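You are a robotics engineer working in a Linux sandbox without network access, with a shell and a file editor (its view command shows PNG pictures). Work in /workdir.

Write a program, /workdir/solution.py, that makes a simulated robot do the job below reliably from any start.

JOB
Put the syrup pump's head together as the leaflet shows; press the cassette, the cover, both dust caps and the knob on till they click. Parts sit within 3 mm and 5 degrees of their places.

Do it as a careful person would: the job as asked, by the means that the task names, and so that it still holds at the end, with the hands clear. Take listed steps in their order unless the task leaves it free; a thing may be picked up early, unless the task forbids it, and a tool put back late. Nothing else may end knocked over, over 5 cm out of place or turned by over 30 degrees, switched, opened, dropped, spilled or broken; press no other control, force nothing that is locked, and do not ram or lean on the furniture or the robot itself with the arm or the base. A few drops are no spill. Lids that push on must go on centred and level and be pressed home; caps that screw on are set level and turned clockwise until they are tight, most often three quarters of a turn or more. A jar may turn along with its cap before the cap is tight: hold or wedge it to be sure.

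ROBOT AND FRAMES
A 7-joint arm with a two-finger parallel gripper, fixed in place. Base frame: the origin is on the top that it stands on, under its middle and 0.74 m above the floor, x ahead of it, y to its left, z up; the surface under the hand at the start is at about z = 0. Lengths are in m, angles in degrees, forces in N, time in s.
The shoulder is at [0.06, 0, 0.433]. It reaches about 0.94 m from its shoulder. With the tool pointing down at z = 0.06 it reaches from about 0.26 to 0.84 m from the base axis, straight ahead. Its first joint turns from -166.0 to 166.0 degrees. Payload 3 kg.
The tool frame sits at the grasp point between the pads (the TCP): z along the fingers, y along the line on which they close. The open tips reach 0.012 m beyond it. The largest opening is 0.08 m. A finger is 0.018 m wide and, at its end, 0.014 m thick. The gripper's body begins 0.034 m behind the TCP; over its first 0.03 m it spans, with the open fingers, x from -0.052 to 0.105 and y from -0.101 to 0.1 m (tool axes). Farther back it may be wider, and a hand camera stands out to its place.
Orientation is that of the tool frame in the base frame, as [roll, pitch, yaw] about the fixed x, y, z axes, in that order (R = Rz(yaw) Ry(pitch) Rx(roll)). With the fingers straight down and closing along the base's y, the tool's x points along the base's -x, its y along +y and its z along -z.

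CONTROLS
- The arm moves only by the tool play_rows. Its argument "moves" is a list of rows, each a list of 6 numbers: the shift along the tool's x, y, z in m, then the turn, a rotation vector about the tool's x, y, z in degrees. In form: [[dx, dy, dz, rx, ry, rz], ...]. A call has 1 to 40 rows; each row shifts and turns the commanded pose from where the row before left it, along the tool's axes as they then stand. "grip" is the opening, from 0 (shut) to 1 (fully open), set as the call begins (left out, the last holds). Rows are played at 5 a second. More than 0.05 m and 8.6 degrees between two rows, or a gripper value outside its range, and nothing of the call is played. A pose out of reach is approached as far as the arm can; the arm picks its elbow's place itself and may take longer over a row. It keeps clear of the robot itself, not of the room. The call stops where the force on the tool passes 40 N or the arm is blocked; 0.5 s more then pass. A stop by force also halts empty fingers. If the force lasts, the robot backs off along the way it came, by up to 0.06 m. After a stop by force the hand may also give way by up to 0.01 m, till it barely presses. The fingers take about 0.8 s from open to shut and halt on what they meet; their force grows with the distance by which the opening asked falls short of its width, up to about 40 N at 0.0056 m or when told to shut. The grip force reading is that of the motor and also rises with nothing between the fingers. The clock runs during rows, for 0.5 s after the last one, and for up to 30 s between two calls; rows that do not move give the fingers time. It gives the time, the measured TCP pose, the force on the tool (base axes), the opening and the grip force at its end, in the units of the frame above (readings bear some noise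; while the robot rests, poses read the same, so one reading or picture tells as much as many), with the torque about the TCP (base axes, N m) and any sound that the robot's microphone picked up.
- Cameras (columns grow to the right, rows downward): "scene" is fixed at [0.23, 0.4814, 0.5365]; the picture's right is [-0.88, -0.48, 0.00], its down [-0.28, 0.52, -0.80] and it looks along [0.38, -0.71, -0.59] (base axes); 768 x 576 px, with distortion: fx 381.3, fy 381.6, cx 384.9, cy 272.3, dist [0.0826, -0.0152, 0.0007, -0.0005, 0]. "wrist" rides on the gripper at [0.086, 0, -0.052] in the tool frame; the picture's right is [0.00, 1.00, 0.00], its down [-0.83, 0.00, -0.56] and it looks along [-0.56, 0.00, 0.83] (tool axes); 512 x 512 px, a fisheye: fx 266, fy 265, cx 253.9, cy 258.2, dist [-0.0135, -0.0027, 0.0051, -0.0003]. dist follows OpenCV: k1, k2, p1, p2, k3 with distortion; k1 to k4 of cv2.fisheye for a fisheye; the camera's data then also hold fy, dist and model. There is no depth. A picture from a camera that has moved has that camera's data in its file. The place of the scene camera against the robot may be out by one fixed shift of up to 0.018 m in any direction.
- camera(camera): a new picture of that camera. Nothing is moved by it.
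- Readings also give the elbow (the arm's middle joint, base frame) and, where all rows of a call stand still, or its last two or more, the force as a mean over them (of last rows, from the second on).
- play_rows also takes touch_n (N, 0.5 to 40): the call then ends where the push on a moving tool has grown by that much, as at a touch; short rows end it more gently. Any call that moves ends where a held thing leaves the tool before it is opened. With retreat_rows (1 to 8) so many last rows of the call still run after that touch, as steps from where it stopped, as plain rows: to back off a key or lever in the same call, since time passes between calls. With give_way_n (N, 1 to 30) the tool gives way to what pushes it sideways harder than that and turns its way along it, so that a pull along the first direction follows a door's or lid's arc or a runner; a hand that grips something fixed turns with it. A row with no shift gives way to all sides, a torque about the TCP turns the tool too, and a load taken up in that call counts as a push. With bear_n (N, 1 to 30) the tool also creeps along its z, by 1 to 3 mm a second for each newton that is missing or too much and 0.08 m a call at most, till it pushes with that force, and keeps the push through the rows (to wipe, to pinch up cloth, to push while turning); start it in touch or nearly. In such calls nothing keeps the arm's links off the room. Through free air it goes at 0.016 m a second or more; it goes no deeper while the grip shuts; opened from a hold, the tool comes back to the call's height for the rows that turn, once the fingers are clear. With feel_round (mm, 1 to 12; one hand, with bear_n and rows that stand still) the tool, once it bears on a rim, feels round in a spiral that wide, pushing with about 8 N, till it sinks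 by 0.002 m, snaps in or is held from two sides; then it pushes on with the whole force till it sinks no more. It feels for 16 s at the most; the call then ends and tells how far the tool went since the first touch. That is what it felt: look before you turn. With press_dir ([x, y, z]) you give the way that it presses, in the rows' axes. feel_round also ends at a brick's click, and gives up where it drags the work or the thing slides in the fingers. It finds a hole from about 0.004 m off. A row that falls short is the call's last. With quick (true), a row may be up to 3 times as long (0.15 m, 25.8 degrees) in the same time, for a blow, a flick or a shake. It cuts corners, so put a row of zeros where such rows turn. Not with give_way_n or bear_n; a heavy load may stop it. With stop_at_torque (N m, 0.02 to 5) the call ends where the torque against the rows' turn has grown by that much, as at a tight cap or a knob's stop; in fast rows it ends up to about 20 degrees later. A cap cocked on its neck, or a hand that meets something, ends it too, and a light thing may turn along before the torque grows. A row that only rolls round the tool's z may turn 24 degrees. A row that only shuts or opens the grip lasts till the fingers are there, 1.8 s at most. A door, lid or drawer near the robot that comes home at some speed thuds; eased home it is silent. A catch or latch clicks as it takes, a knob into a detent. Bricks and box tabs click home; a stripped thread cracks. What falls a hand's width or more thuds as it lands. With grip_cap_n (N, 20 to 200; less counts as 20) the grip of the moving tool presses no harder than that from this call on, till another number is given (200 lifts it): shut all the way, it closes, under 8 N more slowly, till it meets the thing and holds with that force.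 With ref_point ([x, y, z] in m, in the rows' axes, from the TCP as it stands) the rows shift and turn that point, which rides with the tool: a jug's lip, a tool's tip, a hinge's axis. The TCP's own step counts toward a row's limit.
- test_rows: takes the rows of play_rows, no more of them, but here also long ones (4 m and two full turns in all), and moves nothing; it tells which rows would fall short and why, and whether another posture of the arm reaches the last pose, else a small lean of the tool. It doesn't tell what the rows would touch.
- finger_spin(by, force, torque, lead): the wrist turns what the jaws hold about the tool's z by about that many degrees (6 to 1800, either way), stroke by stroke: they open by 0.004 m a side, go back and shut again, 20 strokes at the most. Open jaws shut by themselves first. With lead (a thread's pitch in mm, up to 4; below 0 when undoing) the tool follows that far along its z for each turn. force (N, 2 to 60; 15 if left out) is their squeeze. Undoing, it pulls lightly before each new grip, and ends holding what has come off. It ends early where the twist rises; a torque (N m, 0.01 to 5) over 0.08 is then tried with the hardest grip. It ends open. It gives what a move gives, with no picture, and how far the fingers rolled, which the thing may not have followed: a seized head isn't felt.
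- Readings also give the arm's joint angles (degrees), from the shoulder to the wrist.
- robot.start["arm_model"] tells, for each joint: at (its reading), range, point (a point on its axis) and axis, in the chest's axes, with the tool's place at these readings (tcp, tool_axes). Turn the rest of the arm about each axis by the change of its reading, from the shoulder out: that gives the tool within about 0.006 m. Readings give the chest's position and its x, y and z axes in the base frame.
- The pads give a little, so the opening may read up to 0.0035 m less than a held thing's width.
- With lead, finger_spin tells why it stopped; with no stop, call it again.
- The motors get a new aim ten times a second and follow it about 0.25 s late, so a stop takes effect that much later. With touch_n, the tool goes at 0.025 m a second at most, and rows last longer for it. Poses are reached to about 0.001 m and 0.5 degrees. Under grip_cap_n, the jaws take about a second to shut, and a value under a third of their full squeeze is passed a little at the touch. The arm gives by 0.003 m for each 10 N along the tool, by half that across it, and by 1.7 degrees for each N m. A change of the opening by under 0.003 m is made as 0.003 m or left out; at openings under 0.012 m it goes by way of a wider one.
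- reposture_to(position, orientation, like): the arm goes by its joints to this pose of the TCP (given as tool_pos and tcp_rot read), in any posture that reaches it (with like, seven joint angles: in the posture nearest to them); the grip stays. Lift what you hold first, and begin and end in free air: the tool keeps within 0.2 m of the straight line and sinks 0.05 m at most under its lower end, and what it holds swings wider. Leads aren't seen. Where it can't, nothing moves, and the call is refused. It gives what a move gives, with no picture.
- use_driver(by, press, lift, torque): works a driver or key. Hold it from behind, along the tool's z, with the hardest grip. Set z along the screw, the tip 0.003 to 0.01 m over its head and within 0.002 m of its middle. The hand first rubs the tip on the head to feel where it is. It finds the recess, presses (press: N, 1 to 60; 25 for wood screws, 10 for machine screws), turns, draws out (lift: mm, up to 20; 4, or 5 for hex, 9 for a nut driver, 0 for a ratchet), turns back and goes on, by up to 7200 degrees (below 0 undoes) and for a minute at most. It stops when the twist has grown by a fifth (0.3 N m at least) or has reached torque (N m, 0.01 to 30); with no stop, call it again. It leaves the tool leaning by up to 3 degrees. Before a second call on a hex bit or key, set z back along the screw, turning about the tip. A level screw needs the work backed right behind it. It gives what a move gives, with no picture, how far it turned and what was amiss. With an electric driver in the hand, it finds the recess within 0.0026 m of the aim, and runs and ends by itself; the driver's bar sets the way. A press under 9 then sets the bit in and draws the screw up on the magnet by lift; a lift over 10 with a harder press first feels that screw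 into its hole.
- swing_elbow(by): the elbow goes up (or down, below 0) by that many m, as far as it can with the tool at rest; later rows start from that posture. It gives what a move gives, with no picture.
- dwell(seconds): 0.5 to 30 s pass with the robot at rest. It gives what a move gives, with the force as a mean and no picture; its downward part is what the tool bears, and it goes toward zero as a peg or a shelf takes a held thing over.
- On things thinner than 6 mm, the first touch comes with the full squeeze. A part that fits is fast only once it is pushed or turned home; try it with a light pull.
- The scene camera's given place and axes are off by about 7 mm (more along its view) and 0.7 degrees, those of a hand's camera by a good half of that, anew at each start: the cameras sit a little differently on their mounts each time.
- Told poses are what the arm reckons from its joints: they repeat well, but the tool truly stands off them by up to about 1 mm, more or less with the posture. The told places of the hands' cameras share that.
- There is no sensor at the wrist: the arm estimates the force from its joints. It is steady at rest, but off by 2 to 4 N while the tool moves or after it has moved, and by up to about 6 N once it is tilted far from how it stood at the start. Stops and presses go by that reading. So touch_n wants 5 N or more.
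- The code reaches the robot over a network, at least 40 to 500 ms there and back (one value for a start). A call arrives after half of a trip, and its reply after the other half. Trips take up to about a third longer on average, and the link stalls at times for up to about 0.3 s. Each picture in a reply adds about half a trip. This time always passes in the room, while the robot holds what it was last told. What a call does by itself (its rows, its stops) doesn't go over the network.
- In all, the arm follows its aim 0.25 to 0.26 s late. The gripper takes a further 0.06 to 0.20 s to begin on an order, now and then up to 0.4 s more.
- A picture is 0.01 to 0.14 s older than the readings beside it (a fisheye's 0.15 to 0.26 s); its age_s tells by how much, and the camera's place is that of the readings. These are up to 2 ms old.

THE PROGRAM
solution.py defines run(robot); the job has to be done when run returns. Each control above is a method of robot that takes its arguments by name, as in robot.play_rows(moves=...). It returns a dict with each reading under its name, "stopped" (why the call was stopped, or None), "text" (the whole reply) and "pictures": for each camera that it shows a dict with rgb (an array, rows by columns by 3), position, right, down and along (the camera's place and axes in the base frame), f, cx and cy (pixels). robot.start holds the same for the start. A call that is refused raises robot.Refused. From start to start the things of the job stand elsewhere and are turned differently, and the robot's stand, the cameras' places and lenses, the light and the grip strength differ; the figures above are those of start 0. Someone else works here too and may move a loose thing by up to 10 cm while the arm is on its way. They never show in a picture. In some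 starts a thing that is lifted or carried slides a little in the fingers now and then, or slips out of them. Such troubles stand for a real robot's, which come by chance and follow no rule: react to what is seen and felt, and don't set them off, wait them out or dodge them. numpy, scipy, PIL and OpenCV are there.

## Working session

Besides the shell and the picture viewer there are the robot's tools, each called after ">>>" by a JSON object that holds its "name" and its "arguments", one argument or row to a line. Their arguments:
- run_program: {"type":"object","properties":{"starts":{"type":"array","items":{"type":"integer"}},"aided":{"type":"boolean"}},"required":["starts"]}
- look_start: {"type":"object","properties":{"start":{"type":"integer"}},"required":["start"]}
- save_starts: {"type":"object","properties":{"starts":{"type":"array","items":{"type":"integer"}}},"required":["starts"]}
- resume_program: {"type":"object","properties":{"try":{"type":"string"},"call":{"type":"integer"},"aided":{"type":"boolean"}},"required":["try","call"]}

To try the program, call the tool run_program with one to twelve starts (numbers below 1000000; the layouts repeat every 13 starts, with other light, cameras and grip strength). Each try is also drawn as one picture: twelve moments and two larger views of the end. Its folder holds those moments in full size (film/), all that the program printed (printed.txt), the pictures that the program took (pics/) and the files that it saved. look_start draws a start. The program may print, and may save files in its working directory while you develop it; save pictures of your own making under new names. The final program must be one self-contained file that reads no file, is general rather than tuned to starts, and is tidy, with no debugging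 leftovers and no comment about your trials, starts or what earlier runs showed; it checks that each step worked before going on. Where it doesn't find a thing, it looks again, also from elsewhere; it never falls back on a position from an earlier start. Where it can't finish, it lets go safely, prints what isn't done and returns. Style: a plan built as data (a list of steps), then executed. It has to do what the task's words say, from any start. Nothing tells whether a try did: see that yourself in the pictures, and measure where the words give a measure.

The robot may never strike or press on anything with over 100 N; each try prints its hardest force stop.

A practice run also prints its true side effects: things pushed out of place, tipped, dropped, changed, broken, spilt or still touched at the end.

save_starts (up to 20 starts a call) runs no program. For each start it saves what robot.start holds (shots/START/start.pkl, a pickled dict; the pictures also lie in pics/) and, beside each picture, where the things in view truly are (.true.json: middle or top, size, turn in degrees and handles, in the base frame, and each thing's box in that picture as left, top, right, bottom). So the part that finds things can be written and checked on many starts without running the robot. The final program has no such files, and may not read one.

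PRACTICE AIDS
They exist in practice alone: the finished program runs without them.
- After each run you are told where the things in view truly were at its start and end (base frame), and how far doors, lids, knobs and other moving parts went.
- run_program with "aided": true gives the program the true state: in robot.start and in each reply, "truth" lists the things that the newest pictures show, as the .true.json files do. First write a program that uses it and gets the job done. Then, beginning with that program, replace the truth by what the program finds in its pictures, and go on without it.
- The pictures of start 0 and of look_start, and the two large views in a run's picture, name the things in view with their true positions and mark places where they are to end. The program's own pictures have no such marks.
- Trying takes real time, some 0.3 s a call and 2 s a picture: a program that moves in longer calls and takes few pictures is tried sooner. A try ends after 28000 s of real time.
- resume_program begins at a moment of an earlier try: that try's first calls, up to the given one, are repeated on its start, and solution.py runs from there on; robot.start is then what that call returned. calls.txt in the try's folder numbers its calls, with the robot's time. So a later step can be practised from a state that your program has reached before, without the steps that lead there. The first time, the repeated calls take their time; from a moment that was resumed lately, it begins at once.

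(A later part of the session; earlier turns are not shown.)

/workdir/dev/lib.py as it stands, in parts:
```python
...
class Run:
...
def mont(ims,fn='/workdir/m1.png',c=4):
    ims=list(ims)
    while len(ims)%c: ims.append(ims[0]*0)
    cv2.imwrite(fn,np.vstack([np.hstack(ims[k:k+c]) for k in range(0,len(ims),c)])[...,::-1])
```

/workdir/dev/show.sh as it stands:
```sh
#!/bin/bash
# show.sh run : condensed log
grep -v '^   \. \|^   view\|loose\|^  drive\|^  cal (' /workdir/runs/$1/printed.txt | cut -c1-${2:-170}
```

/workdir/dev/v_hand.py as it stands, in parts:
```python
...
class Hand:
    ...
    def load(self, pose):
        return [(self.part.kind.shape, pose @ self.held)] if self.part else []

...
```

```bash
cd /workdir; cat runs/012_start12/printed.txt | cut -c1-400 | head -60; dev/show.sh 010_start6 | tail -40
```

```text
   . t0.0 p[537.9   4.2 379.8] e[0. 0. 0.] r[0. 0. 0.] F[0. 0. 0.] o79.9 J[0, -8, 0, 136, 0, 52, 0]
   . t1.4 p[537.4   3.9 409.4] e[-0.5 -0.3 -0.4] r[0. 0. 0.] F[ 0.2 -1.9  0.5] o79.9 J[0, -10, 0, 134, 0, 57, 0]
   . t7.9 p[459.9  -0.2 201.4] e[-0.1 -0.3  1.4] r[ 0.1 -0.  -0.1] F[-0.6 -0.2  1.2] o79.9 J[11, 4, -10, 156, 3, 20, -182]
   . t8.8 p[459.9  -0.2 201.5] e[0. 0. 0.] r[0. 0. 0.] F[-0.5 -0.2  1.1] o79.9 J[11, 4, -10, 156, 3, 20, -182] out of reach, approached as far as the arm can: row 1
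   . t9.9 p[460.1  -0.1 199.5] e[ 0.1 -0.2 -0.5] r[ 0.1 -0.  -0.1] F[-0.3 -0.8  0.5] o79.9 J[11, 5, -10, 156, 3, 19, -182]
outward 0 heading 0 J [  11.     4.6  -10.4  156.1    2.8   19.4 -182. ]
{'stopped': None, 'text': "would fall short: row 2 (row 2: the arm would meet the robot's body; short by 0.006 m and 0.0 degrees; no clear posture reaches the last pose from here; it does with the tool turned by [15.0, 0.0, 0.0] degrees about the base axes)", 'would fall short': "row 2 (row 2: the arm would meet the robot's body; short by 0.006 m and 0.0 degrees; no clear posture reaches the last 
{'stopped': None, 'text': 'every row is in reach', 'every row is in reach': '', 'truth': [{'name': 'pump drive', 'centre': [0.453, -0.124, 0.063], 'size': [0.2, 0.14, 0.106], 'yaw': 180.0, 'tilt': 0, 'foot_top_z': [0.01, 0.116]}, {'name': 'pump rotor', 'centre': [0.628, -0.125, 0.027], 'size': [0.056, 0.056, 0.034], 'yaw': 180.0, 'tilt': 0, 'foot_top_z': [0.01, 0.044]}, {'name': 'pump roller', 'ce
  z 30 100:40(span 251) 120:25(span 219) 140: 5(span 202) 160: 0(span 209) 180: 0(span 217) 200: 0(span 226) 230: 0(span 242)
{'stopped': None, 'text': "would fall short: row 2 (row 2: the arm would meet the robot's body; short by 0.01 m and 0.0 degrees; no clear posture reaches the last pose from here; it does with the tool turned by [-11.0, 11.0, 0.0] degrees about the base axes)", 'would fall short': "row 2 (row 2: the arm would meet the robot's body; short by 0.01 m and 0.0 degrees; no clear posture reaches the last 
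{'stopped': None, 'text': 'every row is in reach', 'every row is in reach': '', 'truth': [{'name': 'pump drive', 'centre': [0.453, -0.124, 0.063], 'size': [0.2, 0.14, 0.106], 'yaw': 180.0, 'tilt': 0, 'foot_top_z': [0.01, 0.116]}, {'name': 'pump rotor', 'centre': [0.628, -0.125, 0.027], 'size': [0.056, 0.056, 0.034], 'yaw': 180.0, 'tilt': 0, 'foot_top_z': [0.01, 0.044]}, {'name': 'pump roller', 'ce
  z 60 100: --          120:30(span 210) 140:10(span 178) 160: 0(span 181) 180: 0(span 190) 200: 0(span 200) 230: 0(span 219)
{'stopped': None, 'text': "would fall short: row 2 (row 2: the arm would meet the robot's body; short by 0.014 m and 0.0 degrees; no clear posture reaches the last pose from here; it does with the tool turned by [0.0, 15.0, 0.0] degrees about the base axes)", 'would fall short': "row 2 (row 2: the arm would meet the robot's body; short by 0.014 m and 0.0 degrees; no clear posture reaches the last 
  z 100 100: --          120:35(span 201) 140:30(span 200) 160: 0(span 145) 180: 0(span 156) 200: 0(span 169) 230: 0(span 190)
   . t22.1 p[460.4   0.1 199.3] e[ 0.4 -0.  -0.7] r[-0.  -0.1 -0. ] F[0.3 0.3 1.7] o79.9 J[38, 6, -36, 156, 10, 20, 98]
   . t24.3 p[460.    0.6 199.6] e[ 0.   0.5 -0.4] r[ 0. -0.  0.] F[ 1.9 -0.7  0.8] o79.9 J[64, 10, -59, 155, 23, 21, 118]
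   . t25.1 p[460.    0.6 199.6] e[0. 0. 0.] r[0. 0. 0.] F[ 1.6 -0.7  1. ] o79.9 J[64, 10, -59, 155, 23, 21, 118] out of reach, approached as far as the arm can: row 1
   . t26.3 p[459.9  -0.3 199.8] e[-0.1 -0.4 -0.2] r[-0. -0.  0.] F[ 1.  -0.1  0.7] o79.9 J[64, 10, -59, 155, 23, 21, 118]
outward 0 heading 45 J [ 63.5   9.7 -58.6 155.3  23.3  21.3 118.3]
  z 30 100: --          120:40(span 264) 140:30(span 246) 160:10(span 214) 180: 0(span 217) 200: 0(span 226) 230: 0(span 242)
  z 60 100: --          120: --          140:25(span 209) 160:10(span 189) 180: 0(span 190) 200: 0(span 200) 230: 0(span 219)
  z 100 100: --          120: --          140:30(span 200) 160:10(span 158) 180: 0(span 156) 200: 0(span 169) 230: 0(span 190)
   . t33.8 p[459.6  -0.4 199.8] e[-0.4 -0.5 -0.2] r[0.1 0.1 0.3] F[ 0.8 -1.  -1.5] o79.9 J[58, 8, -54, 156, 20, 21, 76]
   . t34.6 p[459.6  -0.5 199.8] e[0. 0. 0.] r[0. 0. 0.] F[ 1.2 -1.2 -1.4] o79.9 J[58, 8, -54, 156, 20, 21, 76] out of reach, approached as far as the arm can: row 1
   . t35.9 p[460.6   0.4 199.7] e[ 0.6  0.3 -0.3] r[ 0.1  0.1 -0.2] F[ 0.6 -0.3 -0.8] o79.9 J[58, 8, -54, 155, 20, 21, 76]
outward 0 heading 90 J [ 58.3   8.5 -54.1 155.4  19.9  20.9  76.1]
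  z 30 100: --          120: --          140:40(span 279) 160:25(span 245) 180:10(span 225) 200: 0(span 226) 230: 0(span 242)
  z 60 100: --          120: --          140: --          160:35(span 257) 180:15(span 211) 200: 0(span 200) 230: 0(span 219)
  z 100 100: --          120: --          140: --          160:35(span 236) 180:20(span 200) 200: 0(span 169) 230: 0(span 190)
   . t48.6 p[460.1   0.9 200.2] e[0.1 0.8 0.2] r[-0.1  0.  -0.2] F[-1.  -0.3  0.4] o79.9 J[29, 5, -27, 156, 6, 20, -94]
   . t49.4 p[460.1   0.9 200.2] e[0. 0. 0.] r[0. 0. 0.] F[-0.7 -0.3  0.2] o79.9 J[29, 5, -27, 156, 6, 20, -94] out of reach, approached as far as the arm can: row 1
   . t50.6 p[460.2  -0.2 200. ] e[ 0.2 -0.3  0. ] r[-0.1  0.  -0.2] F[-0.6  1.1  0.5] o79.9 J[29, 5, -27, 156, 6, 20, -94]
outward 0 heading -90 J [ 28.9   5.  -27.4 156.1   6.5  19.5 -94.4]
  z 30 100: --          120: --          140:40(span 279) 160:25(span 245) 180:15(span 234) 200: 0(span 226) 230: 0(span 242)
  z 60 100: --          120: --          140: --          160:35(span 257) 180:15(span 211) 200: 5(span 206) 230: 0(span 219)
  z 100 100: --          120: --          140: --          160:35(span 236) 180:20(span 200) 200: 5(span 177) 230: 0(span 190)
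   . t61.1 p[460.1  -0.8 200.5] e[ 0.1 -0.9  0.5] r[-0.1  0.   0. ] F[ 0.1 -1.1  1. ] o79.9 J[41, 6, -39, 156, 10, 20, -8]
   . t62.0 p[460.1  -0.7 200.5] e[0. 0. 0.] r[0. 0. 0.] F[ 0.1 -1.   0.9] o79.9 J[41, 6, -39, 156, 10, 20, -8] out of reach, approached as far as the arm can: row 1
   . t63.1 p[460.3   0.1 199.3] e[ 0.3 -0.  -0.7] r[-0.1  0.   0. ] F[ 1.1 -1.1 -0.4] o79.9 J[41, 6, -39, 156, 11, 20, -8]
outward 0 heading 180 J [ 41.2   6.  -38.8 155.9  10.9  19.7  -7.8]
  z 30 100: --          120: --          140:40(span 279) 160:30(span 260) 180:10(span 225) 200: 0(span 226) 230: 0(span 242)
  z 60 100: --          120: --          140:40(span 259) 160:30(span 240) 180:20(span 224) 200: 5(span 206) 230: 0(span 219)
  z 100 100: --          120: --          140:40(span 237) 160:30(span 217) 180:20(span 200) 200:10(span 188) 230: 0(span 190)
   . t74.8 p[ 356.4 -266.9  198.6] e[-0.9  0.7 -1.4] r[-0.1 -0.3 -0.5] F[0.  1.4 0.9] o79.9 J[1, 6, -41, 156, 12, 19, -188]
   . t75.7 p[ 356.4 -266.9  198.6] e[0. 0. 0.] r[0. 0. 0.] F[-0.2  1.3  0.9] o79.9 J[1, 6, -41, 156, 12, 19, -188] out of reach, approached as far as the arm can: row 1
   . t76.8 p[ 357.3 -268.2  200.4] e[ 0.  -0.6  0.4] r[-0.   0.3  0.4] F[ 1.6 -0.9  0.1] o79.9 J[1, 6, -41, 156, 11, 20, -188]
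outward -42 heading 0 J [   1.4    6.   -41.   155.8   11.    20.1 -188.2]
  z 30 100: --          120: --          140: --          160:25(span 245) 180:10(span 225) 200: 0(span 226) 230: 0(span 242)
  z 60 100: --          120: --          140: --          160:15(span 198) 180: 0(span 190) 200: 0(span 200) 230: 0(span 219)
  z 100 100: --          120: --          140: --          160: 0(span 145) 180: 0(span 156) 200: 0(span 169) 230: 0(span 190)
   . t90.5 p[ 358.  -267.5  201.2] e[0.7 0.1 1.2] r[ 0.1 -0.   0.1] F[ 1.4 -1.2  0.2] o79.9 J[47, 38, -78, 150, 65, 42, 60]
   . t92.6 p[ 357.8 -267.8  200.8] e[ 0.5 -0.2  0.8] r[0.1 0.1 0.3] F[ 0.5  0.2 -0.3] o79.9 J[48, 43, -80, 150, 69, 46, 88]
   . t94.3 p[ 357.6 -268.3  200.5] e[0. 0. 0.] r[0. 0. 0.] F[ 0.4 -1.2  1. ] o79.9 J[25, 11, -61, 155, 26, 22, 116] out of reach, approached as far as the arm can: row 1
   . t95.5 p[ 357.8 -267.1  200.6] e[0.5 0.5 0.6] r[ 0.1  0.1 -0.2] F[0.1 0.3 0. ] o79.9 J[25, 10, -62, 155, 26, 22, 117]
outward -42 heading 45 J [ 25.   10.5 -61.6 155.1  25.6  22.  117. ]
  z 30 100: --          120: --          140: --          160:30(span 260) 180:10(span 225) 200: 0(span 226) 230: 0(span 242)
  z 60 100: --          120: --          140:20(span 196) 160: 5(span 183) 180: 0(span 190) 200: 0(span 200) 230: 0(span 219)
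  z 100 100: --          120: --          140:25(span 183) 160: 5(span 150) 180: 0(span 156) 200: 0(span 169) 230: 0(span 190)
   . t103.3 p[ 357.5 -267.   200.4] e[0.2 0.6 0.4] r[ 0.1  0.1 -0.2] F[-0.5  1.7  1.1] o79.9 J[19, 9, -56, 156, 20, 21, 76]
   . t104.2 p[ 357.5 -267.   200.4] e[0. 0. 0.] r[0. 0. 0.] F[-0.4  1.6  1.2] o79.9 J[19, 9, -56, 156, 20, 21, 76] out of reach, approached as far as the arm can: row 1
  gap 1.92
  seated (-1.26 0.54 0.55 yaw -0.00 tilt 0.00) [0.71, 0.9]
== star plate over the pins
  part (492.58 -603.82 19.02 yaw 135.11 tilt 0.00) -> (492.57 -603.91 19.35 yaw 135.13 tilt 0.00) [-0.04 -0.07] [0.99, 0.92, 0.93]
  held [ 0.01  0.   11.65] -> [ 0.15  0.18 11.48] [-0.17 -0.3  -0.42] 0.86
  base (308.49 -436.98 73.66 yaw 138.68 tilt 0.00) -> (308.00 -437.78 73.59 yaw 134.75 tilt 0.00) 0.79
  base (308.03 -437.76 73.48 yaw 134.76 tilt 0.00) [0.78, 0.6]
  held [ 0.15  0.18 11.48] -> [ 0.38  0.02 11.36] [0.35 0.41 0.32] 0.92
  gap 1.55
  gap 1.55
  gap 1.55
  seated (-0.18 0.11 0.68 yaw 0.07 tilt 0.00) [0.8, 0.87]
== cassette onto the posts
  part (148.61 -275.21 9.61 yaw 135.09 tilt 0.00) -> (148.54 -275.24 9.89 yaw 135.12 tilt 0.00) [-0.2   0.06] [0.98, 0.86, 0.94]
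  held [-0.39 50.5  35.12] -> [-0.4  50.87 34.86] [-0.12  0.12 -0.  ] 0.82
  base (308.41 -436.97 72.31 yaw 135.06 tilt 0.00) -> (308.25 -436.97 72.21 yaw 135.14 tilt 0.00) 0.96
  base (308.24 -436.97 72.34 yaw 135.12 tilt 0.00) [0.96, 0.96]
  held [-0.4  50.87 34.86] -> [-0.06 51.   34.72] [ 0.08 -0.16 -0.17] 0.82
  gap 1.11
  gap 1.11
  gap 1.01
  seated (-0.28 -0.05 0.75 yaw 0.04 tilt 0.00) [0.85, 0.97]
  pressed True -0.043311232844374103
  seated (0.09 -0.15 -0.69 yaw -0.02 tilt 0.00) [0.9, 0.91]
== cover onto the cassette
  part (208.05 -130.86 8.56 yaw 135.12 tilt 0.00) -> (208.29 -130.23 9.40 yaw 135.12 tilt 0.00) [ 0.21 -0.17] [0.79, 0.84, 0.81]
cover onto the cassette: the fingers missed the cover
== cover onto the cassette
cover onto the cassette: stopped in row 21: the force on the tool passed its limit at 40 N (the readings are from after the stop); the commanded pose is now the measured 
== cover onto the cassette
  part (208.35 -130.15 10.68 yaw 135.12 tilt 0.00) -> (208.51 -130.31 9.57 yaw 135.12 tilt 0.00) [ 0.1  -0.13] [0.88, 0.8, 0.84]
cover onto the cassette: the fingers missed the cover
== cover onto the cassette
cover onto the cassette: stopped in row 27: the force on the tool passed its limit at 43 N (the readings are from after the stop); the commanded pose is now the measured 
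== cover onto the cassette
  part (208.28 -130.38 10.68 yaw 135.12 tilt 0.00) -> (208.47 -130.47 9.70 yaw 135.12 tilt 0.00) [ 0.21 -0.01] [0.82, 0.81, 0.85]
cover onto the cassette: the fingers missed the cover
== cover onto the cassette
cover onto the cassette: stopped in row 27: the force on the tool passed its limit at 40 N (the readings are from after the stop); the commanded pose is now the measured 
Stopped: gave up after 6 tries. Not done: cover onto the cassette; red cap onto the red port; yellow cap onto the yellow port; knob onto the spindle
```

```bash
cd /workdir; python3 - <<'E'
import pickle,json,glob
for s in range(13):
    f=glob.glob(f'shots/{s}/pics/*scene.true.json')
    t=json.load(open(f[0]))
    if isinstance(t,dict): t=t.get('things',t)
    d=pickle.load(open(f'shots/{s}/start.pkl','rb'))
    print(s,[round(x,3) for x in d['chest position']],[round(x,3) for x in d['tool_pos']],[(x['name'].split()[-1],round(x['centre'][0]*1000),round(x['centre'][1]*1000),round(x.get('turn',0))) for x in t if x['name'].split()[-1] in('drive','cover','cassette','plate','leaflet','cap')])
print(d['arm_model'])
E
```

```text
0 [-0.0, -0.0, 0.433] [0.291, -0.29, 0.299] [('drive', 457, -70, 0), ('plate', 727, -76, 0), ('cassette', 252, -68, 0), ('cover', 195, 71, 0), ('cap', 285, 69, 0), ('cap', 340, 67, 0), ('leaflet', 228, -306, 0)]
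1 [0.0, -0.0, 0.433] [0.471, 0.055, 0.285] [('drive', 468, -77, 0), ('plate', 738, -75, 0), ('cassette', 263, -80, 0), ('cover', 202, 56, 0), ('cap', 292, 57, 0), ('cap', 347, 57, 0)]
2 [-0.0, -0.0, 0.433] [0.471, 0.304, 0.294] [('drive', 477, -115, 0), ('plate', 746, -111, 0), ('cassette', 272, -120, 0), ('cover', 210, 16, 0), ('cap', 300, 18, 0), ('cap', 355, 18, 0)]
3 [-0.0, -0.0, 0.433] [0.465, 0.14, 0.335] [('drive', 461, -75, 0), ('plate', 731, -77, 0), ('cassette', 256, -75, 0), ('cover', 197, 62, 0), ('cap', 287, 62, 0), ('cap', 342, 61, 0)]
4 [-0.0, 0.0, 0.433] [0.515, 0.198, 0.306] [('drive', 460, -116, 0), ('plate', 730, -108, 0), ('cassette', 255, -124, 0), ('cover', 191, 11, 0), ('cap', 281, 14, 0), ('cap', 336, 16, 0)]
5 [0.0, -0.0, 0.433] [0.48, -0.068, 0.353] [('drive', 499, -112, 0), ('plate', 769, -117, 0), ('cassette', 294, -111, 0), ('cover', 236, 27, 0), ('cap', 326, 26, 0), ('cap', 381, 25, 0)]
6 [-0.0, 0.0, 0.433] [0.47, -0.205, 0.312] [('drive', 301, -414, 0), ('plate', 491, -605, 0), ('cassette', 154, -270, 0), ('cover', 209, -131, 0), ('cap', 272, -194, 0), ('cap', 311, -233, 0)]
7 [0.0, -0.0, 0.433] [0.421, -0.241, 0.364] [('drive', 497, -113, 0), ('plate', 767, -116, 0), ('cassette', 292, -112, 0), ('cover', 233, 26, 0), ('cap', 323, 25, 0), ('cap', 378, 24, 0), ('leaflet', 185, -353, 0)]
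8 [0.0, -0.0, 0.433] [0.374, -0.31, 0.301] [('drive', 469, -69, 0), ('plate', 739, -75, 0), ('cassette', 264, -66, 0), ('cover', 207, 72, 0), ('cap', 297, 70, 0), ('cap', 352, 69, 0), ('leaflet', 135, -298, 0)]
9 [-0.0, -0.0, 0.433] [0.425, -0.106, 0.276] [('drive', 300, -414, 0), ('plate', 491, -605, 0), ('cassette', 154, -270, 0), ('cover', 209, -131, 0), ('cap', 272, -195, 0), ('cap', 311, -233, 0)]
10 [0.0, 0.0, 0.433] [0.34, 0.213, 0.382] [('drive', 458, -68, 0), ('plate', 728, -71, 0), ('cassette', 253, -67, 0), ('cover', 195, 71, 0), ('cap', 285, 70, 0), ('cap', 340, 69, 0)]
11 [0.0, -0.0, 0.433] [0.371, 0.279, 0.284] [('drive', 480, -75, 0), ('plate', 750, -69, 0), ('cassette', 276, -82, 0), ('cover', 212, 53, 0), ('cap', 302, 55, 0), ('cap', 357, 57, 0)]
12 [0.0, 0.0, 0.433] [0.538, 0.004, 0.38] [('drive', 453, -124, 0), ('plate', 723, -125, 0), ('cassette', 248, -125, 0), ('cover', 189, 13, 0), ('cap', 279, 12, 0), ('cap', 334, 12, 0)]
{'at': [0.22, -8.27, 0.26, 136.17, 0.04, 52.1, 0.45], 'range': [[-164.0, 164.0], [-99.0, 99.0], [-164.0, 164.0], [6.0, 174.0], [-164.0, 164.0], [-33.0, 179.0], [-209.0, 119.0]], 'point': [[0.06, 0.0, 0.0], [0.06, 0.0, 0.0], [0.0146, -0.0002, 0.3128], [0.0962, 0.0005, 0.3246], [0.4499, 0.0034, 0.1538], [0.4499, 0.0034, 0.1538], [0.5378, 0.004, 0.0468]], 'axis': [[0.0, 0.0, 1.0], [-0.0038, 1.0, 0.0], [-0.1438, -0.0005, 0.9896], [-0.0083, 1.0, -0.0007], [0.789, 0.0062, -0.6143], [-0.0079, 1.0, 0.0], [-0.0001, 0.0, -1.0]], 'slides': [False, False, False, False, False, False, False], 'tcp': [0.5378, 0.004, -0.0532], 'tool_axes': [[-1.0, -0.0001, 0.0001], [-0.0001, 1.0, 0.0], [-0.0001, 0.0, -1.0]]}
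```

```bash
cd /workdir; grep -n "" runs/010_start0/printed.txt | cut -c1-260 | sed -n 22,130p
```

```text
22:   . t27.0 p[380.3  17.8 162.3] e[-0.7  0.5  0. ] r[ 0.1 -0.2 -0.2] F[-0.3  0.2  0.2] o80.0 J[-84, 25, 69, 162, -72, 25, -34]
23:   view 6
24:  cal (480.00 -90.39 74.65 yaw 178.34 tilt 0.50) 1.0
25:   . t30.8 p[488.  -31.7 182. ] e[-1.   0.4 -0.3] r[ 0.1 -0.  -0.2] F[0.3 0.2 0.4] o80.0 J[-82, 38, 68, 145, -64, 39, -48]
26:   view 7
27:  cal (480.01 -89.95 75.26 yaw 178.41 tilt 0.40) 1.0
28:   . t35.5 p[404.3  -3.9 182.1] e[-0.8 -0.2 -0.2] r[-0.  -0.2  0. ] F[-0.8  0.4 -0.3] o80.0 J[-98, 44, 80, 158, -77, 44, -127]
29:   view 8
30:  cal (485.41 -81.68 75.73 yaw 178.22 tilt 0.66) 0.9605262875556946
31:   . t40.1 p[ 355.  -111.8  162.2] e[-0.7 -0.  -0.1] r[-0.  -0.2  0. ] F[0.5 0.  1.3] o80.0 J[-85, 9, 52, 167, -46, 10, -166]
32:   view 9
33:  cal (485.78 -81.41 75.19 yaw 178.41 tilt 0.38) 0.9891196489334106
34:  cal [ 2.8   3.93  5.95 -0.26 -0.24 -0.41 -2.11  6.41  0.88] [-0.59  0.49  0.  ] 0.17384912811868952
35:   . t49.2 p[658.1 -77.5 158.3] e[-0.3  0.4 -1.7] r[-0.1  0.1  0.3] F[-0.3  0.8  0.6] o80.0 J[-4, 34, -4, 115, 4, 32, 82]
36:   . t50.3 p[658.1 -77.5 158.4] e[-0.3  0.4 -1.6] r[-0.1  0.1  0.3] F[-0.2  0.7  0.5] o80.0 J[-4, 34, -4, 115, 4, 32, 82]
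37:   view 10
38:  loose [('star plate', 728, -77, 18, 1.64), ('knob', 678, 33, 10, 1.17), ('knob', 727, 32, 10, 1.1), ('roller', 620, 36, 10, 1.61), ('roller', 565, 37, 10, 1.59), ('roller', 631, -77, 11, 1.2)]
39:   . t59.2 p[329.7   1.3 158.5] e[-0.7  0.  -1.5] r[-0.1  0.1  0.1] F[ 0.4 -0.7  0.6] o80.0 J[-15, 1, 14, 173, -1, 13, 3]
40:   view 11
41:  loose [('star plate', 728, -77, 18, 1.64), ('knob', 678, 33, 10, 1.17), ('knob', 727, 32, 10, 1.1), ('roller', 620, 36, 10, 1.61), ('roller', 565, 37, 10, 1.59), ('roller', 631, -77, 11, 1.2), ('cassette', 252, -76, 9, 1.72), ('knob', 421, 65, 10, 1.86), 
42:== rotor onto the shaft
43:   . t70.0 p[658.2 -77.4 158.5] e[-0.2  0.5 -1.5] r[-0.  -0.2 -0. ] F[0.3 0.3 0.9] o80.0 J[-4, 34, -3, 115, 3, 31, 82]
44:   view 12
45:  loose [('cassette', 252, -76, 9, 1.72), ('knob', 421, 65, 10, 1.86), ('knob', 425, 138, 10, 0.92), ('cover', 196, 71, 10, 1.68), ('red cap', 286, 68, 10, 1.74), ('yellow cap', 341, 67, 10, 1.62), ('star plate', 728, -77, 18, 1.62), ('knob', 677, 33, 10, 1
46:   . t79.0 p[329.8   1.4 158.5] e[-0.6  0.1 -1.5] r[-0.3 -0.1 -0.3] F[ 0.1 -0.2  0.4] o80.0 J[-15, 1, 15, 174, -2, 13, 4]
47:   view 13
48:  loose [('knob', 425, 138, 10, 0.92), ('star plate', 728, -77, 18, 1.62), ('knob', 677, 33, 10, 1.19), ('knob', 636, -52, 10, 1.02), ('roller', 620, 36, 10, 1.68), ('roller', 730, 34, 10, 1.61), ('roller', 565, 37, 10, 1.59), ('roller', 739, -89, 9, 1.09),
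49:   . t89.4 p[658.  -77.  158.3] e[-0.4  0.9 -1.7] r[ 0.   0.1 -0.2] F[-1.  -0.1  0.1] o80.0 J[-5, 34, -2, 115, 2, 32, 83]
50:   view 14
51:  loose [('knob', 425, 138, 10, 0.92), ('cassette', 252, -76, 9, 1.72), ('knob', 421, 66, 10, 1.85), ('cover', 196, 71, 10, 1.66), ('red cap', 286, 68, 10, 1.74), ('yellow cap', 341, 67, 10, 1.64), ('star plate', 728, -77, 18, 1.62), ('knob', 503, -72, 72, 
52:   . t104.1 p[330.1   1.8 158.2] e[-0.3  0.5 -1.8] r[-0.1  0.2 -0.1] F[0.5 0.7 0. ] o80.0 J[-18, 1, 18, 173, -1, 13, 3]
53:   view 15
54:  loose [('knob', 425, 138, 10, 0.92), ('star plate', 728, -77, 18, 1.62), ('knob', 503, -72, 72, 1.41), ('roller', 675, 34, 10, 1.75), ('roller', 730, 34, 9, 1.66), ('roller', 620, 36, 10, 1.64), ('roller', 565, 37, 10, 1.63), ('roller', 631, -77, 11, 1.16
55:   . t118.9 p[460.5  -2.1 158.2] e[ 0.1  0.2 -1.8] r[ 0.2 -0.2 -0. ] F[-0.9  0.8  0.7] o80.0 J[-2, 13, 2, 155, -1, 12, 92]
56:   view 16
57:  loose [('star plate', 728, -77, 18, 1.62), ('roller', 730, 34, 9, 1.66), ('cassette', 253, -76, 9, 1.68), ('cover', 196, 70, 10, 1.68), ('rotor', 630, -72, 10, 1.18), ('knob', 421, 66, 10, 1.87), ('knob', 477, -63, 71, 1.4), ('knob', 393, -85, 72, 1.24), 
58:   . t136.1 p[560.  -70.   90.9] e[-0.3  0.  -2.3] r[-0.1 -0.1  0.1] F[-0.1 -0.5 -0.2] o80.0 J[-55, 46, 40, 127, -64, 31, -143]
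59:   . t137.2 p[559.9 -70.   90.9] e[-0.4  0.  -2.3] r[-0.1 -0.1  0.1] F[-0.2 -0.5  0. ] o80.0 J[-55, 46, 40, 127, -64, 31, -143]
60:   view 17
61:   . t140.8 p[559.9 -70.   90.8] e[-0.4  0.  -2.4] r[-0.1 -0.1  0.1] F[-0.3 -0.4  0. ] o24.6 J[-55, 46, 40, 127, -64, 31, -143]
62:   . t143.6 p[631.6 -74.8  59.3] e[-0.9  0.  -2.6] r[-0.1 -0.1 -0.1] F[-0.2 -0.2 -0.7] o24.6 J[-48, 56, 38, 111, -61, 36, -148]
63:   view 18
64:  part (632.52 -74.82 9.86 yaw 178.63 tilt 0.00) -> (632.51 -74.80 10.42 yaw 178.53 tilt 0.00) [-0.23  0.02] [0.85, 0.76, 0.78]
65:   . t147.2 p[632.9 -74.4  38.5] e[-0.5  0.4 -2.5] r[-0.1 -0.1 -0. ] F[ 0.6 -0.4  0.4] o24.6 J[-46, 59, 36, 109, -62, 34, -147]
66:   . t149.1 p[632.9 -74.4  38.5] e[-0.5  0.4 -2.5] r[-0.1 -0.1 -0. ] F[ 0.4 -0.1 -0.1] o14.5 J[-46, 59, 36, 109, -62, 35, -147]
67:   . t150.6 p[632.6 -74.4  46.1] e[-0.8  0.4 -2.9] r[-0.1 -0.1 -0. ] F[-0.8  0.4 -0.4] o14.5 J[-47, 58, 36, 110, -62, 35, -147]
68:   view 19 [pump rotor in tool [-0.6 -0.4 11.1] tilt 0]
69:  held [-0.43  0.   28.08] -> [-0.41 -0.12 28.18] [ 0.09 -0.04 -0.51] 0.81
70:   . t156.0 p[353.6 -64.4 129.3] e[-0.9 -0.  -3. ] r[-0.  -0.   0.2] F[-0.9  0.6  0.2] o14.5 J[-73, 21, 41, 162, -81, 14, -132]
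71:   view 20 [pump rotor in tool [-0.6 -0.4 11.3] tilt 0]
72:  base (479.09 -83.15 72.30 yaw 178.57 tilt 0.00) -> (479.28 -83.20 72.43 yaw 178.60 tilt 0.00) 1.0
73:   . t159.5 p[478.7 -82.8 141.6] e[-0.9  0.4 -2.5] r[-0.1  0.   0. ] F[-0.2  0.8  0.3] o14.5 J[-68, 30, 46, 145, -59, 25, -147]
74:   view 21 [pump rotor in tool [-0.7 -0.8 11.6] tilt 0]
75:  base (479.28 -83.22 72.43 yaw 178.59 tilt 0.00) [1.0, 0.97]
76:  held [-0.41 -0.12 28.18] -> [-0.37 -0.2  28.44] [-0.04  0.33  0.06] 0.71
77:   . t161.3 p[479.  -83.4 132.6] e[-1.7  0.4 -2.8] r[-0.2 -0.3 -0. ] F[0.5 0.  0.4] o14.5 J[-66, 31, 44, 144, -62, 25, -145]
78:   . t163.2 p[479.7 -83.4 133. ] e[-1.5  0.4 -2.6] r[ 0.2 -0.2 -0. ] F[-0.1 -0.3  0.1] o14.5 J[-66, 32, 45, 144, -60, 25, -146]
79:   view 22 [pump rotor in tool [-0.7 -0.4 11. ] tilt 0]
80:   . t168.7 p[480.  -83.5 102.5] e[-1.2  0.3 -0.1] r[ 0.2 -0.2 -0. ] F[-1.2  0.5 -0.7] o14.5 J[-62, 37, 39, 141, -68, 24, -141] stopped in row 23: the force on the tool changed by as much as was asked; the commanded pose now lies on the row's line, as far a
81:  gap 0.13
82:  gap 0.13
83:   . t170.0 p[480.  -83.4 102.5] e[0.  0.1 0. ] r[-0. -0.  0.] F[-1.2  0.4 -0.5] o14.5 J[-62, 37, 39, 141, -68, 24, -141]
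84:  gap 0.13
85:   view 23 [pump rotor in tool [-1.  -0.3 11.5] tilt 0]
86:   . t172.2 p[480.  -83.4 102.5] e[0.  0.1 0. ] r[-0. -0.  0.] F[-1.   0.7 -0.8] o19.5 J[-62, 37, 39, 141, -68, 24, -141]
87:   . t174.3 p[480.  -83.4 137.3] e[ 0.   0.1 -0.2] r[-0. -0.  0.] F[ 0.  -0.4  0.3] o19.5 J[-68, 31, 46, 144, -60, 26, -147]
88:   view 24
89:   . t177.3 p[409.1 -80.7 139. ] e[-0.2  0.2  0.1] r[-0. -0.  0.] F[ 0.5 -0.7  0.6] o19.5 J[-72, 23, 45, 156, -64, 18, -144]
90:   view 25
91:  seated (-0.12 -0.08 0.17 yaw -0.26 tilt 0.00) [0.82, 0.87]
92:== first roller onto its pin
93:   . t186.5 p[563.6 -32.2  98.6] e[0.3 0.4 0.7] r[-0.2 -0.1 -0.2] F[-0.6  1.2  1.1] o19.5 J[-3, 32, 0, 133, 0, 15, 88]
94:   . t187.6 p[563.6 -32.3  98.7] e[0.3 0.3 0.8] r[-0.2 -0.2 -0.2] F[-0.8  1.1  1.2] o19.5 J[-3, 32, 0, 133, 0, 15, 88]
95:   view 26
96:   . t190.8 p[563.6 -32.2  98.6] e[0.3 0.4 0.7] r[-0.2 -0.2 -0.2] F[-0.6  1.1  1. ] o25.5 J[-3, 32, 0, 133, 0, 15, 88]
97:   . t193.5 p[565.3  37.6  51.2] e[0.1 0.2 0.8] r[-0.2 -0.2 -0.2] F[-0.6  0.5  0.4] o25.5 J[5, 40, -1, 129, 1, 10, 95]
98:   view 27
99:  part (565.19 37.39 10.36 yaw 178.59 tilt 0.00) -> (565.00 37.35 10.11 yaw 178.59 tilt 0.00) [-0.22 -0.24] [0.97, 0.7, 0.75]
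100:   . t196.7 p[565.4  37.5  27.1] e[0.5 0.4 1.8] r[-0.3 -0.1 -0.2] F[-0.8  0.2  1.5] o25.5 J[5, 44, -1, 127, 2, 8, 95] stopped in row 11: the force on the tool changed by as much as was asked; the commanded pose now lies on the row's line, as far along as t
101:first roller onto its pin: the fingers met something beside the roller
102:   . t198.6 p[565.4  37.5  27.1] e[0. 0. 0.] r[-0.  0.  0.] F[-0.7  0.   1.1] o32.5 J[5, 44, -1, 127, 2, 8, 95]
103:   . t200.4 p[565.1  37.2  56.4] e[-0.3 -0.3 -0.7] r[-0.  0.  0.] F[-0.9  0.8  0.9] o32.5 J[6, 39, -1, 130, 2, 11, 94]
104:== first roller onto its pin
105:   . t203.2 p[562.7 -32.2  93.2] e[-0.6  0.4  0.1] r[ 0.1 -0.  -0.1] F[-0.2  0.8  0.2] o32.5 J[-2, 33, -1, 133, 2, 14, 86]
106:   view 28
107:   . t206.4 p[562.7 -32.2  93.2] e[-0.6  0.4  0.1] r[ 0.1 -0.  -0.1] F[-0.2  0.8  0. ] o25.5 J[-2, 33, -1, 133, 2, 14, 86]
108:   . t209.4 p[565.2  38.   50.5] e[ 0.1  0.4 -0.1] r[ 0.1 -0.  -0.1] F[-1.   1.  -0.1] o25.5 J[6, 40, -1, 129, 4, 10, 93]
109:   view 29
110:  part (565.09 37.60 10.59 yaw 178.59 tilt 0.00) -> (565.01 37.56 10.25 yaw 178.59 tilt 0.00) [-0.08 -0.22] [0.97, 0.72, 0.8]
111:   . t212.5 p[564.9  37.9  27.4] e[0.  0.7 1.1] r[ 0.1 -0.  -0.1] F[0.8 0.4 0.7] o25.5 J[6, 44, -1, 127, 4, 9, 92] stopped in row 11: the force on the tool changed by as much as was asked; the commanded pose now lies on the row's line, as far along as the 
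112:first roller onto its pin: the fingers met something beside the roller
113:   . t214.4 p[564.9  37.9  27.4] e[0. 0. 0.] r[ 0.  0. -0.] F[0.8 0.3 0.8] o32.5 J[6, 44, -1, 127, 4, 9, 92]
114:   . t216.3 p[564.6  37.3  57.5] e[-0.3 -0.6  0.1] r[ 0.  0. -0.] F[ 0.4  0.6 -0.3] o32.5 J[6, 39, -1, 130, 5, 11, 92]
115:== first roller onto its pin
116:   . t219.2 p[563.4 -32.4  92.6] e[ 0.1  0.  -0.6] r[ 0.1 -0.  -0.1] F[-0.2  1.3  0.5] o32.5 J[-1, 33, -2, 132, 5, 14, 84]
117:   view 30
118:   . t222.3 p[563.4 -32.4  92.6] e[ 0.1  0.  -0.6] r[ 0.1 -0.  -0.1] F[0.  1.2 0.4] o25.5 J[-1, 33, -2, 132, 5, 14, 84]
119:   . t225.0 p[564.9  37.2  50.2] e[-0.1 -0.2  0.1] r[ 0.1 -0.  -0.1] F[0.4 0.2 0.6] o25.5 J[7, 40, -2, 129, 6, 10, 91]
120:   view 31
121:  part (564.95 37.44 10.13 yaw 178.59 tilt 0.00) -> (564.87 37.41 9.82 yaw 178.59 tilt 0.00) [-0.06 -0.07] [0.97, 0.81, 0.83]
122:   . t228.1 p[565.2  37.5  27.6] e[ 0.3 -0.2  1.9] r[ 0.   0.  -0.1] F[-1.1  0.6  0.9] o25.5 J[7, 44, -1, 127, 7, 9, 91] stopped in row 10: the force on the tool changed by as much as was asked; the commanded pose now lies on the row's line, as far along a
123:first roller onto its pin: the fingers met something beside the roller
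124:   . t230.0 p[565.2  37.4  27.6] e[ 0.  -0.1  0. ] r[ 0. -0.  0.] F[-1.   0.5  0.6] o32.5 J[7, 44, -1, 127, 7, 9, 91]
125:   . t231.9 p[565.1  37.6  57.3] e[-0.1  0.2 -0.3] r[ 0. -0.  0.] F[-0.5  0.9 -1.1] o32.5 J[7, 39, -2, 130, 7, 11, 91]
126:== first roller onto its pin
127:   . t234.7 p[562.6 -32.2  97.6] e[-0.5  0.4 -0.2] r[ 0.   0.  -0.1] F[-0.8  0.5  0.3] o32.5 J[0, 32, -3, 133, 7, 15, 83]
128:   view 32
129:   . t237.8 p[562.6 -32.2  97.6] e[-0.5  0.4 -0.2] r[ 0.   0.  -0.1] F[-0.7  0.5  0.3] o25.5 J[0, 32, -3, 133, 7, 15, 83]
130:   . t240.6 p[565.   37.5  50.1] e[-0.1  0.2 -0.5] r[ 0.   0.  -0.1] F[0.5 1.1 0.8] o25.5 J[8, 40, -2, 129, 8, 10, 89]
```

```bash
cd /workdir; grep -n "" runs/010_start0/printed.txt | cut -c1-230 | sed -n 131,175p; sed -n 100p runs/010_start0/printed.txt; grep -c "stopped in row" runs/010_start{12,2,6}/printed.txt; grep -A1 "^  part" runs/010_start12/printed.txt | cut -c1-200 | head -30
```

```text
131:   view 33
132:  part (565.11 37.32 10.57 yaw 178.59 tilt 0.00) -> (565.04 37.27 9.98 yaw 178.59 tilt 0.00) [-0.04 -0.1 ] [0.93, 0.77, 0.84]
133:   . t243.8 p[565.1  37.8  27.4] e[-0.   0.7  0.9] r[ 0.   0.  -0.1] F[-0.9  0.6  1.3] o25.5 J[8, 44, -2, 127, 9, 9, 89] stopped in row 11: the force on the tool changed by as much as was asked; the commanded pose now lies on 
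134:first roller onto its pin: the fingers met something beside the roller
135:   . t245.8 p[565.2  37.8  27.4] e[0.1 0.  0. ] r[ 0. -0.  0.] F[-0.8  0.7  1.4] o32.5 J[8, 44, -2, 127, 9, 9, 89]
136:   . t247.7 p[565.2  37.6  57.2] e[ 0.  -0.2 -0.2] r[ 0. -0.  0.] F[ 0.8 -0.1  0.1] o32.5 J[8, 39, -3, 130, 9, 11, 89]
137:== first roller onto its pin
138:   . t250.4 p[563.3 -32.7  97.5] e[-0.   0.  -0.5] r[ 0.   0.  -0.1] F[0.  0.1 1. ] o32.5 J[2, 33, -4, 133, 8, 15, 82]
139:   view 34
140:   . t253.5 p[563.3 -32.7  97.5] e[-0.   0.  -0.5] r[ 0.   0.  -0.1] F[-0.1  0.2  0.9] o25.5 J[2, 33, -4, 133, 8, 15, 82]
141:   . t256.2 p[564.9  37.2  49. ] e[-0.3 -0.4 -0.5] r[ 0.   0.  -0.1] F[-0.5  0.3  1.4] o25.5 J[9, 41, -3, 129, 10, 10, 88]
142:   view 35
143:  part (565.15 37.60 9.45 yaw 178.59 tilt 0.00) -> (565.01 37.60 9.94 yaw 178.59 tilt 0.00) [-0.09 -0.06] [0.89, 0.81, 0.84]
144:   . t259.5 p[565.1  37.8  26.9] e[-0.2 -0.2  0.5] r[-0.2 -0.1 -0.2] F[-1.   0.5  3. ] o25.5 J[9, 44, -3, 127, 11, 9, 88]
145:   . t261.4 p[565.1  37.6  26.8] e[-0.2 -0.4  0.4] r[-0.4 -0.1 -0.3] F[-0.8  0.2  3.1] o14.7 J[9, 44, -3, 127, 11, 9, 88]
146:   . t262.8 p[565.   37.8  34.1] e[-0.3 -0.2 -0.3] r[-0.2 -0.1 -0.2] F[0.  0.2 0.3] o14.7 J[9, 43, -3, 128, 11, 9, 88]
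147:   view 36 [pump roller in tool [-0.2 55.  15.2] tilt 0]
148:  held [-0.14 -0.   16.96] -> [-0.14  0.15 16.72] [ 0. -0.  0.] 0.72
149:   . t268.7 p[529.9 -34.6 133.3] e[-0.2  0.5 -0.6] r[ 0.   0.1 -0.2] F[-0.3  0.3  0.7] o14.7 J[-32, 26, 23, 139, -32, 19, -24]
150:   view 37 [pump roller in tool [-0.5  0.4  7.3] tilt 0]
151:  base (479.28 -83.22 73.93 yaw 178.59 tilt 0.00) -> (479.19 -83.01 74.43 yaw 178.24 tilt 0.00) 0.85
152:   . t271.9 p[464.5 -96.6 133.7] e[-0.1  0.4 -0.4] r[-0.2  0.2  0. ] F[-0.7 -0.8 -0.4] o14.7 J[-41, 21, 20, 149, -34, 13, -32]
153:   view 38 [pump roller in tool [-0.8  0.1  7.7] tilt 0]
154:  base (479.21 -83.01 74.58 yaw 178.17 tilt 0.00) [0.82, 0.74]
155:  held [-0.14  0.15 16.72] -> [-0.14  0.17 16.61] [-0.  0.  0.] 0.63
156:   . t273.8 p[464.4 -96.6 122.8] e[-0.3  0.8 -0.3] r[ 0.1 -0.2  0.1] F[-0.5  1.1  0.7] o14.7 J[-39, 23, 18, 149, -36, 11, -30]
157:   . t275.2 p[464.3 -97.2 122. ] e[-0.6  0.4 -1. ] r[ 0.1 -0.3  0.2] F[-0.8  1.   1.2] o14.7 J[-39, 23, 18, 148, -36, 11, -30]
158:   . t276.9 p[464.9 -97.3 122.7] e[-0.2  0.2 -0.8] r[-0.1 -0.   0.3] F[-0.9  0.6 -0.5] o14.7 J[-38, 23, 18, 148, -36, 12, -30]
159:   . t278.4 p[464.6 -96.8 122.4] e[-0.3  0.4 -1.1] r[-0.3  0.1  0.3] F[-1.   0.3  0.9] o14.7 J[-38, 23, 18, 148, -36, 12, -30]
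160:   view 39 [pump roller in tool [-0.9  0.3  7.4] tilt 0]
161:   . t283.8 p[464.5 -97.2  95.3] e[-0.4  0.   0.8] r[-0.1 -0.3  0. ] F[0.  1.5 3.1] o14.7 J[-33, 28, 11, 146, -40, 8, -26]
162:  gap -0.88
163:  gap -0.88
164:   . t285.1 p[464.  -96.5  95.5] e[-0.5  0.7  0.2] r[-0.  -0.1  0. ] F[-0.5  1.7  0.3] o14.7 J[-33, 28, 11, 146, -40, 8, -26]
165:  gap -0.68
166:   view 40 [pump roller in tool [-1.   1.1  7.5] tilt 0]
167:   . t287.3 p[464.  -96.5  95.5] e[-0.5  0.7  0.2] r[-0.  -0.1  0. ] F[-0.3  1.5 -0.2] o20.7 J[-33, 28, 11, 146, -40, 8, -26]
168:   . t289.4 p[464.2 -96.6 130.2] e[-0.3  0.6 -0.1] r[-0.  -0.1  0. ] F[-0.2  1.2  0. ] o20.7 J[-40, 22, 19, 149, -34, 12, -31]
169:   view 41
170:   . t292.4 p[515.7 -48.4 145. ] e[-0.3  0.8  0.4] r[ 0.1 -0.1  0. ] F[-0.4  0.6  0.6] o20.7 J[-35, 23, 24, 143, -30, 18, -27]
171:   view 42
172:  seated (-0.50 0.17 -0.58 yaw 0.00 tilt 0.00) [0.95, 0.84]
173:== second roller onto its pin
174:   . t297.2 p[681.8  84.7  63.3] e[-0.5  0.4  1. ] r[ 0.1 -0.2 -0.1] F[-2.1  1.2  1.8] o20.7 J[-25, 58, 33, 101, -50, 37, -96]
175:   view 43
   . t196.7 p[565.4  37.5  27.1] e[0.5 0.4 1.8] r[-0.3 -0.1 -0.2] F[-0.8  0.2  1.5] o25.5 J[5, 44, -1, 127, 2, 8, 95] stopped in row 11: the force on the tool changed by as much as was asked; the commanded pose now lies on the row's line, as far along as the tool got
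runs/010_start12/printed.txt:6
runs/010_start2/printed.txt:7
runs/010_start6/printed.txt:10
  part (627.88 -125.17 9.95 yaw 179.43 tilt 0.00) -> (627.88 -125.21 10.25 yaw 179.43 tilt 0.00) [-0.11 -0.03] [0.77, 0.87, 0.85]
   . t77.6 p[ 627.8 -125.6   37.8] e[-0.8 -0.4 -0.1] r[ 0.2 -0.1 -0.1] F[-1.4  1.4  0.6] o24.4 J[-22, 49, 8, 112, -16, 20, -180]
--
  part (723.12 -15.86 10.34 yaw 179.71 tilt 0.00) -> (723.16 -15.82 9.85 yaw 179.71 tilt 0.00) [-0.11 -0.18] [0.95, 0.81, 0.79]
   . t141.8 p[722.6 -15.5  26.2] e[-0.6 -0.4  0.9] r[ 0.   0.1 -0.2] F[ 0.4 -0.4  0.9] o25.4 J[10, 60, -11, 91, 19, 31, -57]
--
  part (613.44 -15.09 10.07 yaw 179.71 tilt 0.00) -> (613.35 -15.11 9.29 yaw 179.71 tilt 0.00) [ 0.03 -0.03] [0.81, 0.72, 0.7]
   . t181.5 p[613.3 -15.7  25.3] e[ 0.  -0.6 -0.2] r[ 0.  -0.  -0.1] F[-0.9  0.7  0. ] o25.7 J[-12, 48, 8, 117, -21, 16, -166]
--
  part (668.90 -15.21 11.07 yaw 179.71 tilt 0.00) -> (668.85 -15.30 10.43 yaw 179.71 tilt 0.00) [-0.01  0.11] [0.92, 0.76, 0.79]
   . t223.7 p[668.5 -15.   26.4] e[-0.3  0.1  1.2] r[-0.1  0.1  0.1] F[ 1.9 -0.6  1.1] o26.1 J[31, 61, -31, 102, 54, 34, 71]
--
  part (558.46 -14.77 10.08 yaw 179.71 tilt 0.00) -> (558.70 -14.89 9.87 yaw 179.71 tilt 0.00) [ 0.19 -0.29] [0.79, 0.75, 0.76]
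   . t262.3 p[558.3 -14.2  25.6] e[-0.1  0.7  2.4] r[ 0.1  0.1 -0.2] F[ 2.1 -1.1  0.9] o26.1 J[35, 51, -26, 123, 58, 19, 51]
--
  part (722.85 -125.82 18.78 yaw 179.64 tilt 0.00) -> (722.88 -125.82 18.80 yaw 179.69 tilt 0.00) [0.06 0.02] [0.98, 0.94, 0.95]
   . t309.2 p[ 722.4 -125.7   30.9] e[-0.3  0.2  0.9] r[-0.1  0.   0.3] F[ 0.2 -0.2 -0.3] o45.5 J[-20, 60, 10, 88, -17, 33, -181]
--
  part (247.60 -132.70 9.44 yaw 179.63 tilt 0.00) -> (247.73 -132.69 9.72 yaw 179.61 tilt 0.00) [ 0.37 -0.02] [0.94, 0.82, 0.94]
   . t362.2 p[248.5 -81.3  44.3] e[0.6 0.6 0.4] r[-0.1 -0.2  0.3] F[ 1.3 -1.8  0.7] o29.0 J[-14, 35, 9, 165, 52, -8, -56]
```

```bash
cd /workdir/dev; cat > t.py <<'E'
from lib import *
R=Run('/workdir/runs/010_start0')
ims=[cv2.resize(R[i].rgb,(640,640)) for i in (10,11,27,18)]
mont(ims,c=2)
print([ (t['name'],t['centre'],t['yaw']) for t in R[10].truth])
E
python3 t.py
```

```text
[('pump drive', [0.457, -0.07, 0.063], 179.0), ('pump rotor', [0.632, -0.074, 0.027], 179.0), ('pump roller', [0.729, 0.034, 0.019], 89.0), ('pump roller', [0.675, 0.035, 0.019], 89.0), ('pump roller', [0.62, 0.036, 0.019], 89.0), ('pump roller', [0.565, 0.037, 0.019], 89.0), ('star plate', [0.727, -0.076, 0.021], 179.0), ('tube cassette', [0.252, -0.068, 0.035], 179.0), ('clear pump cover', [0.195, 0.071, 0.023], 89.0), ('red dust cap', [0.285, 0.069, 0.019], 89.0), ('yellow dust cap', [0.34, 0.067, 0.019], 89.0), ('speed knob', [0.42, 0.066, 0.019], 89.0), ('green parts board', [0.458, -0.01, 0.01], 179.0)]
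```

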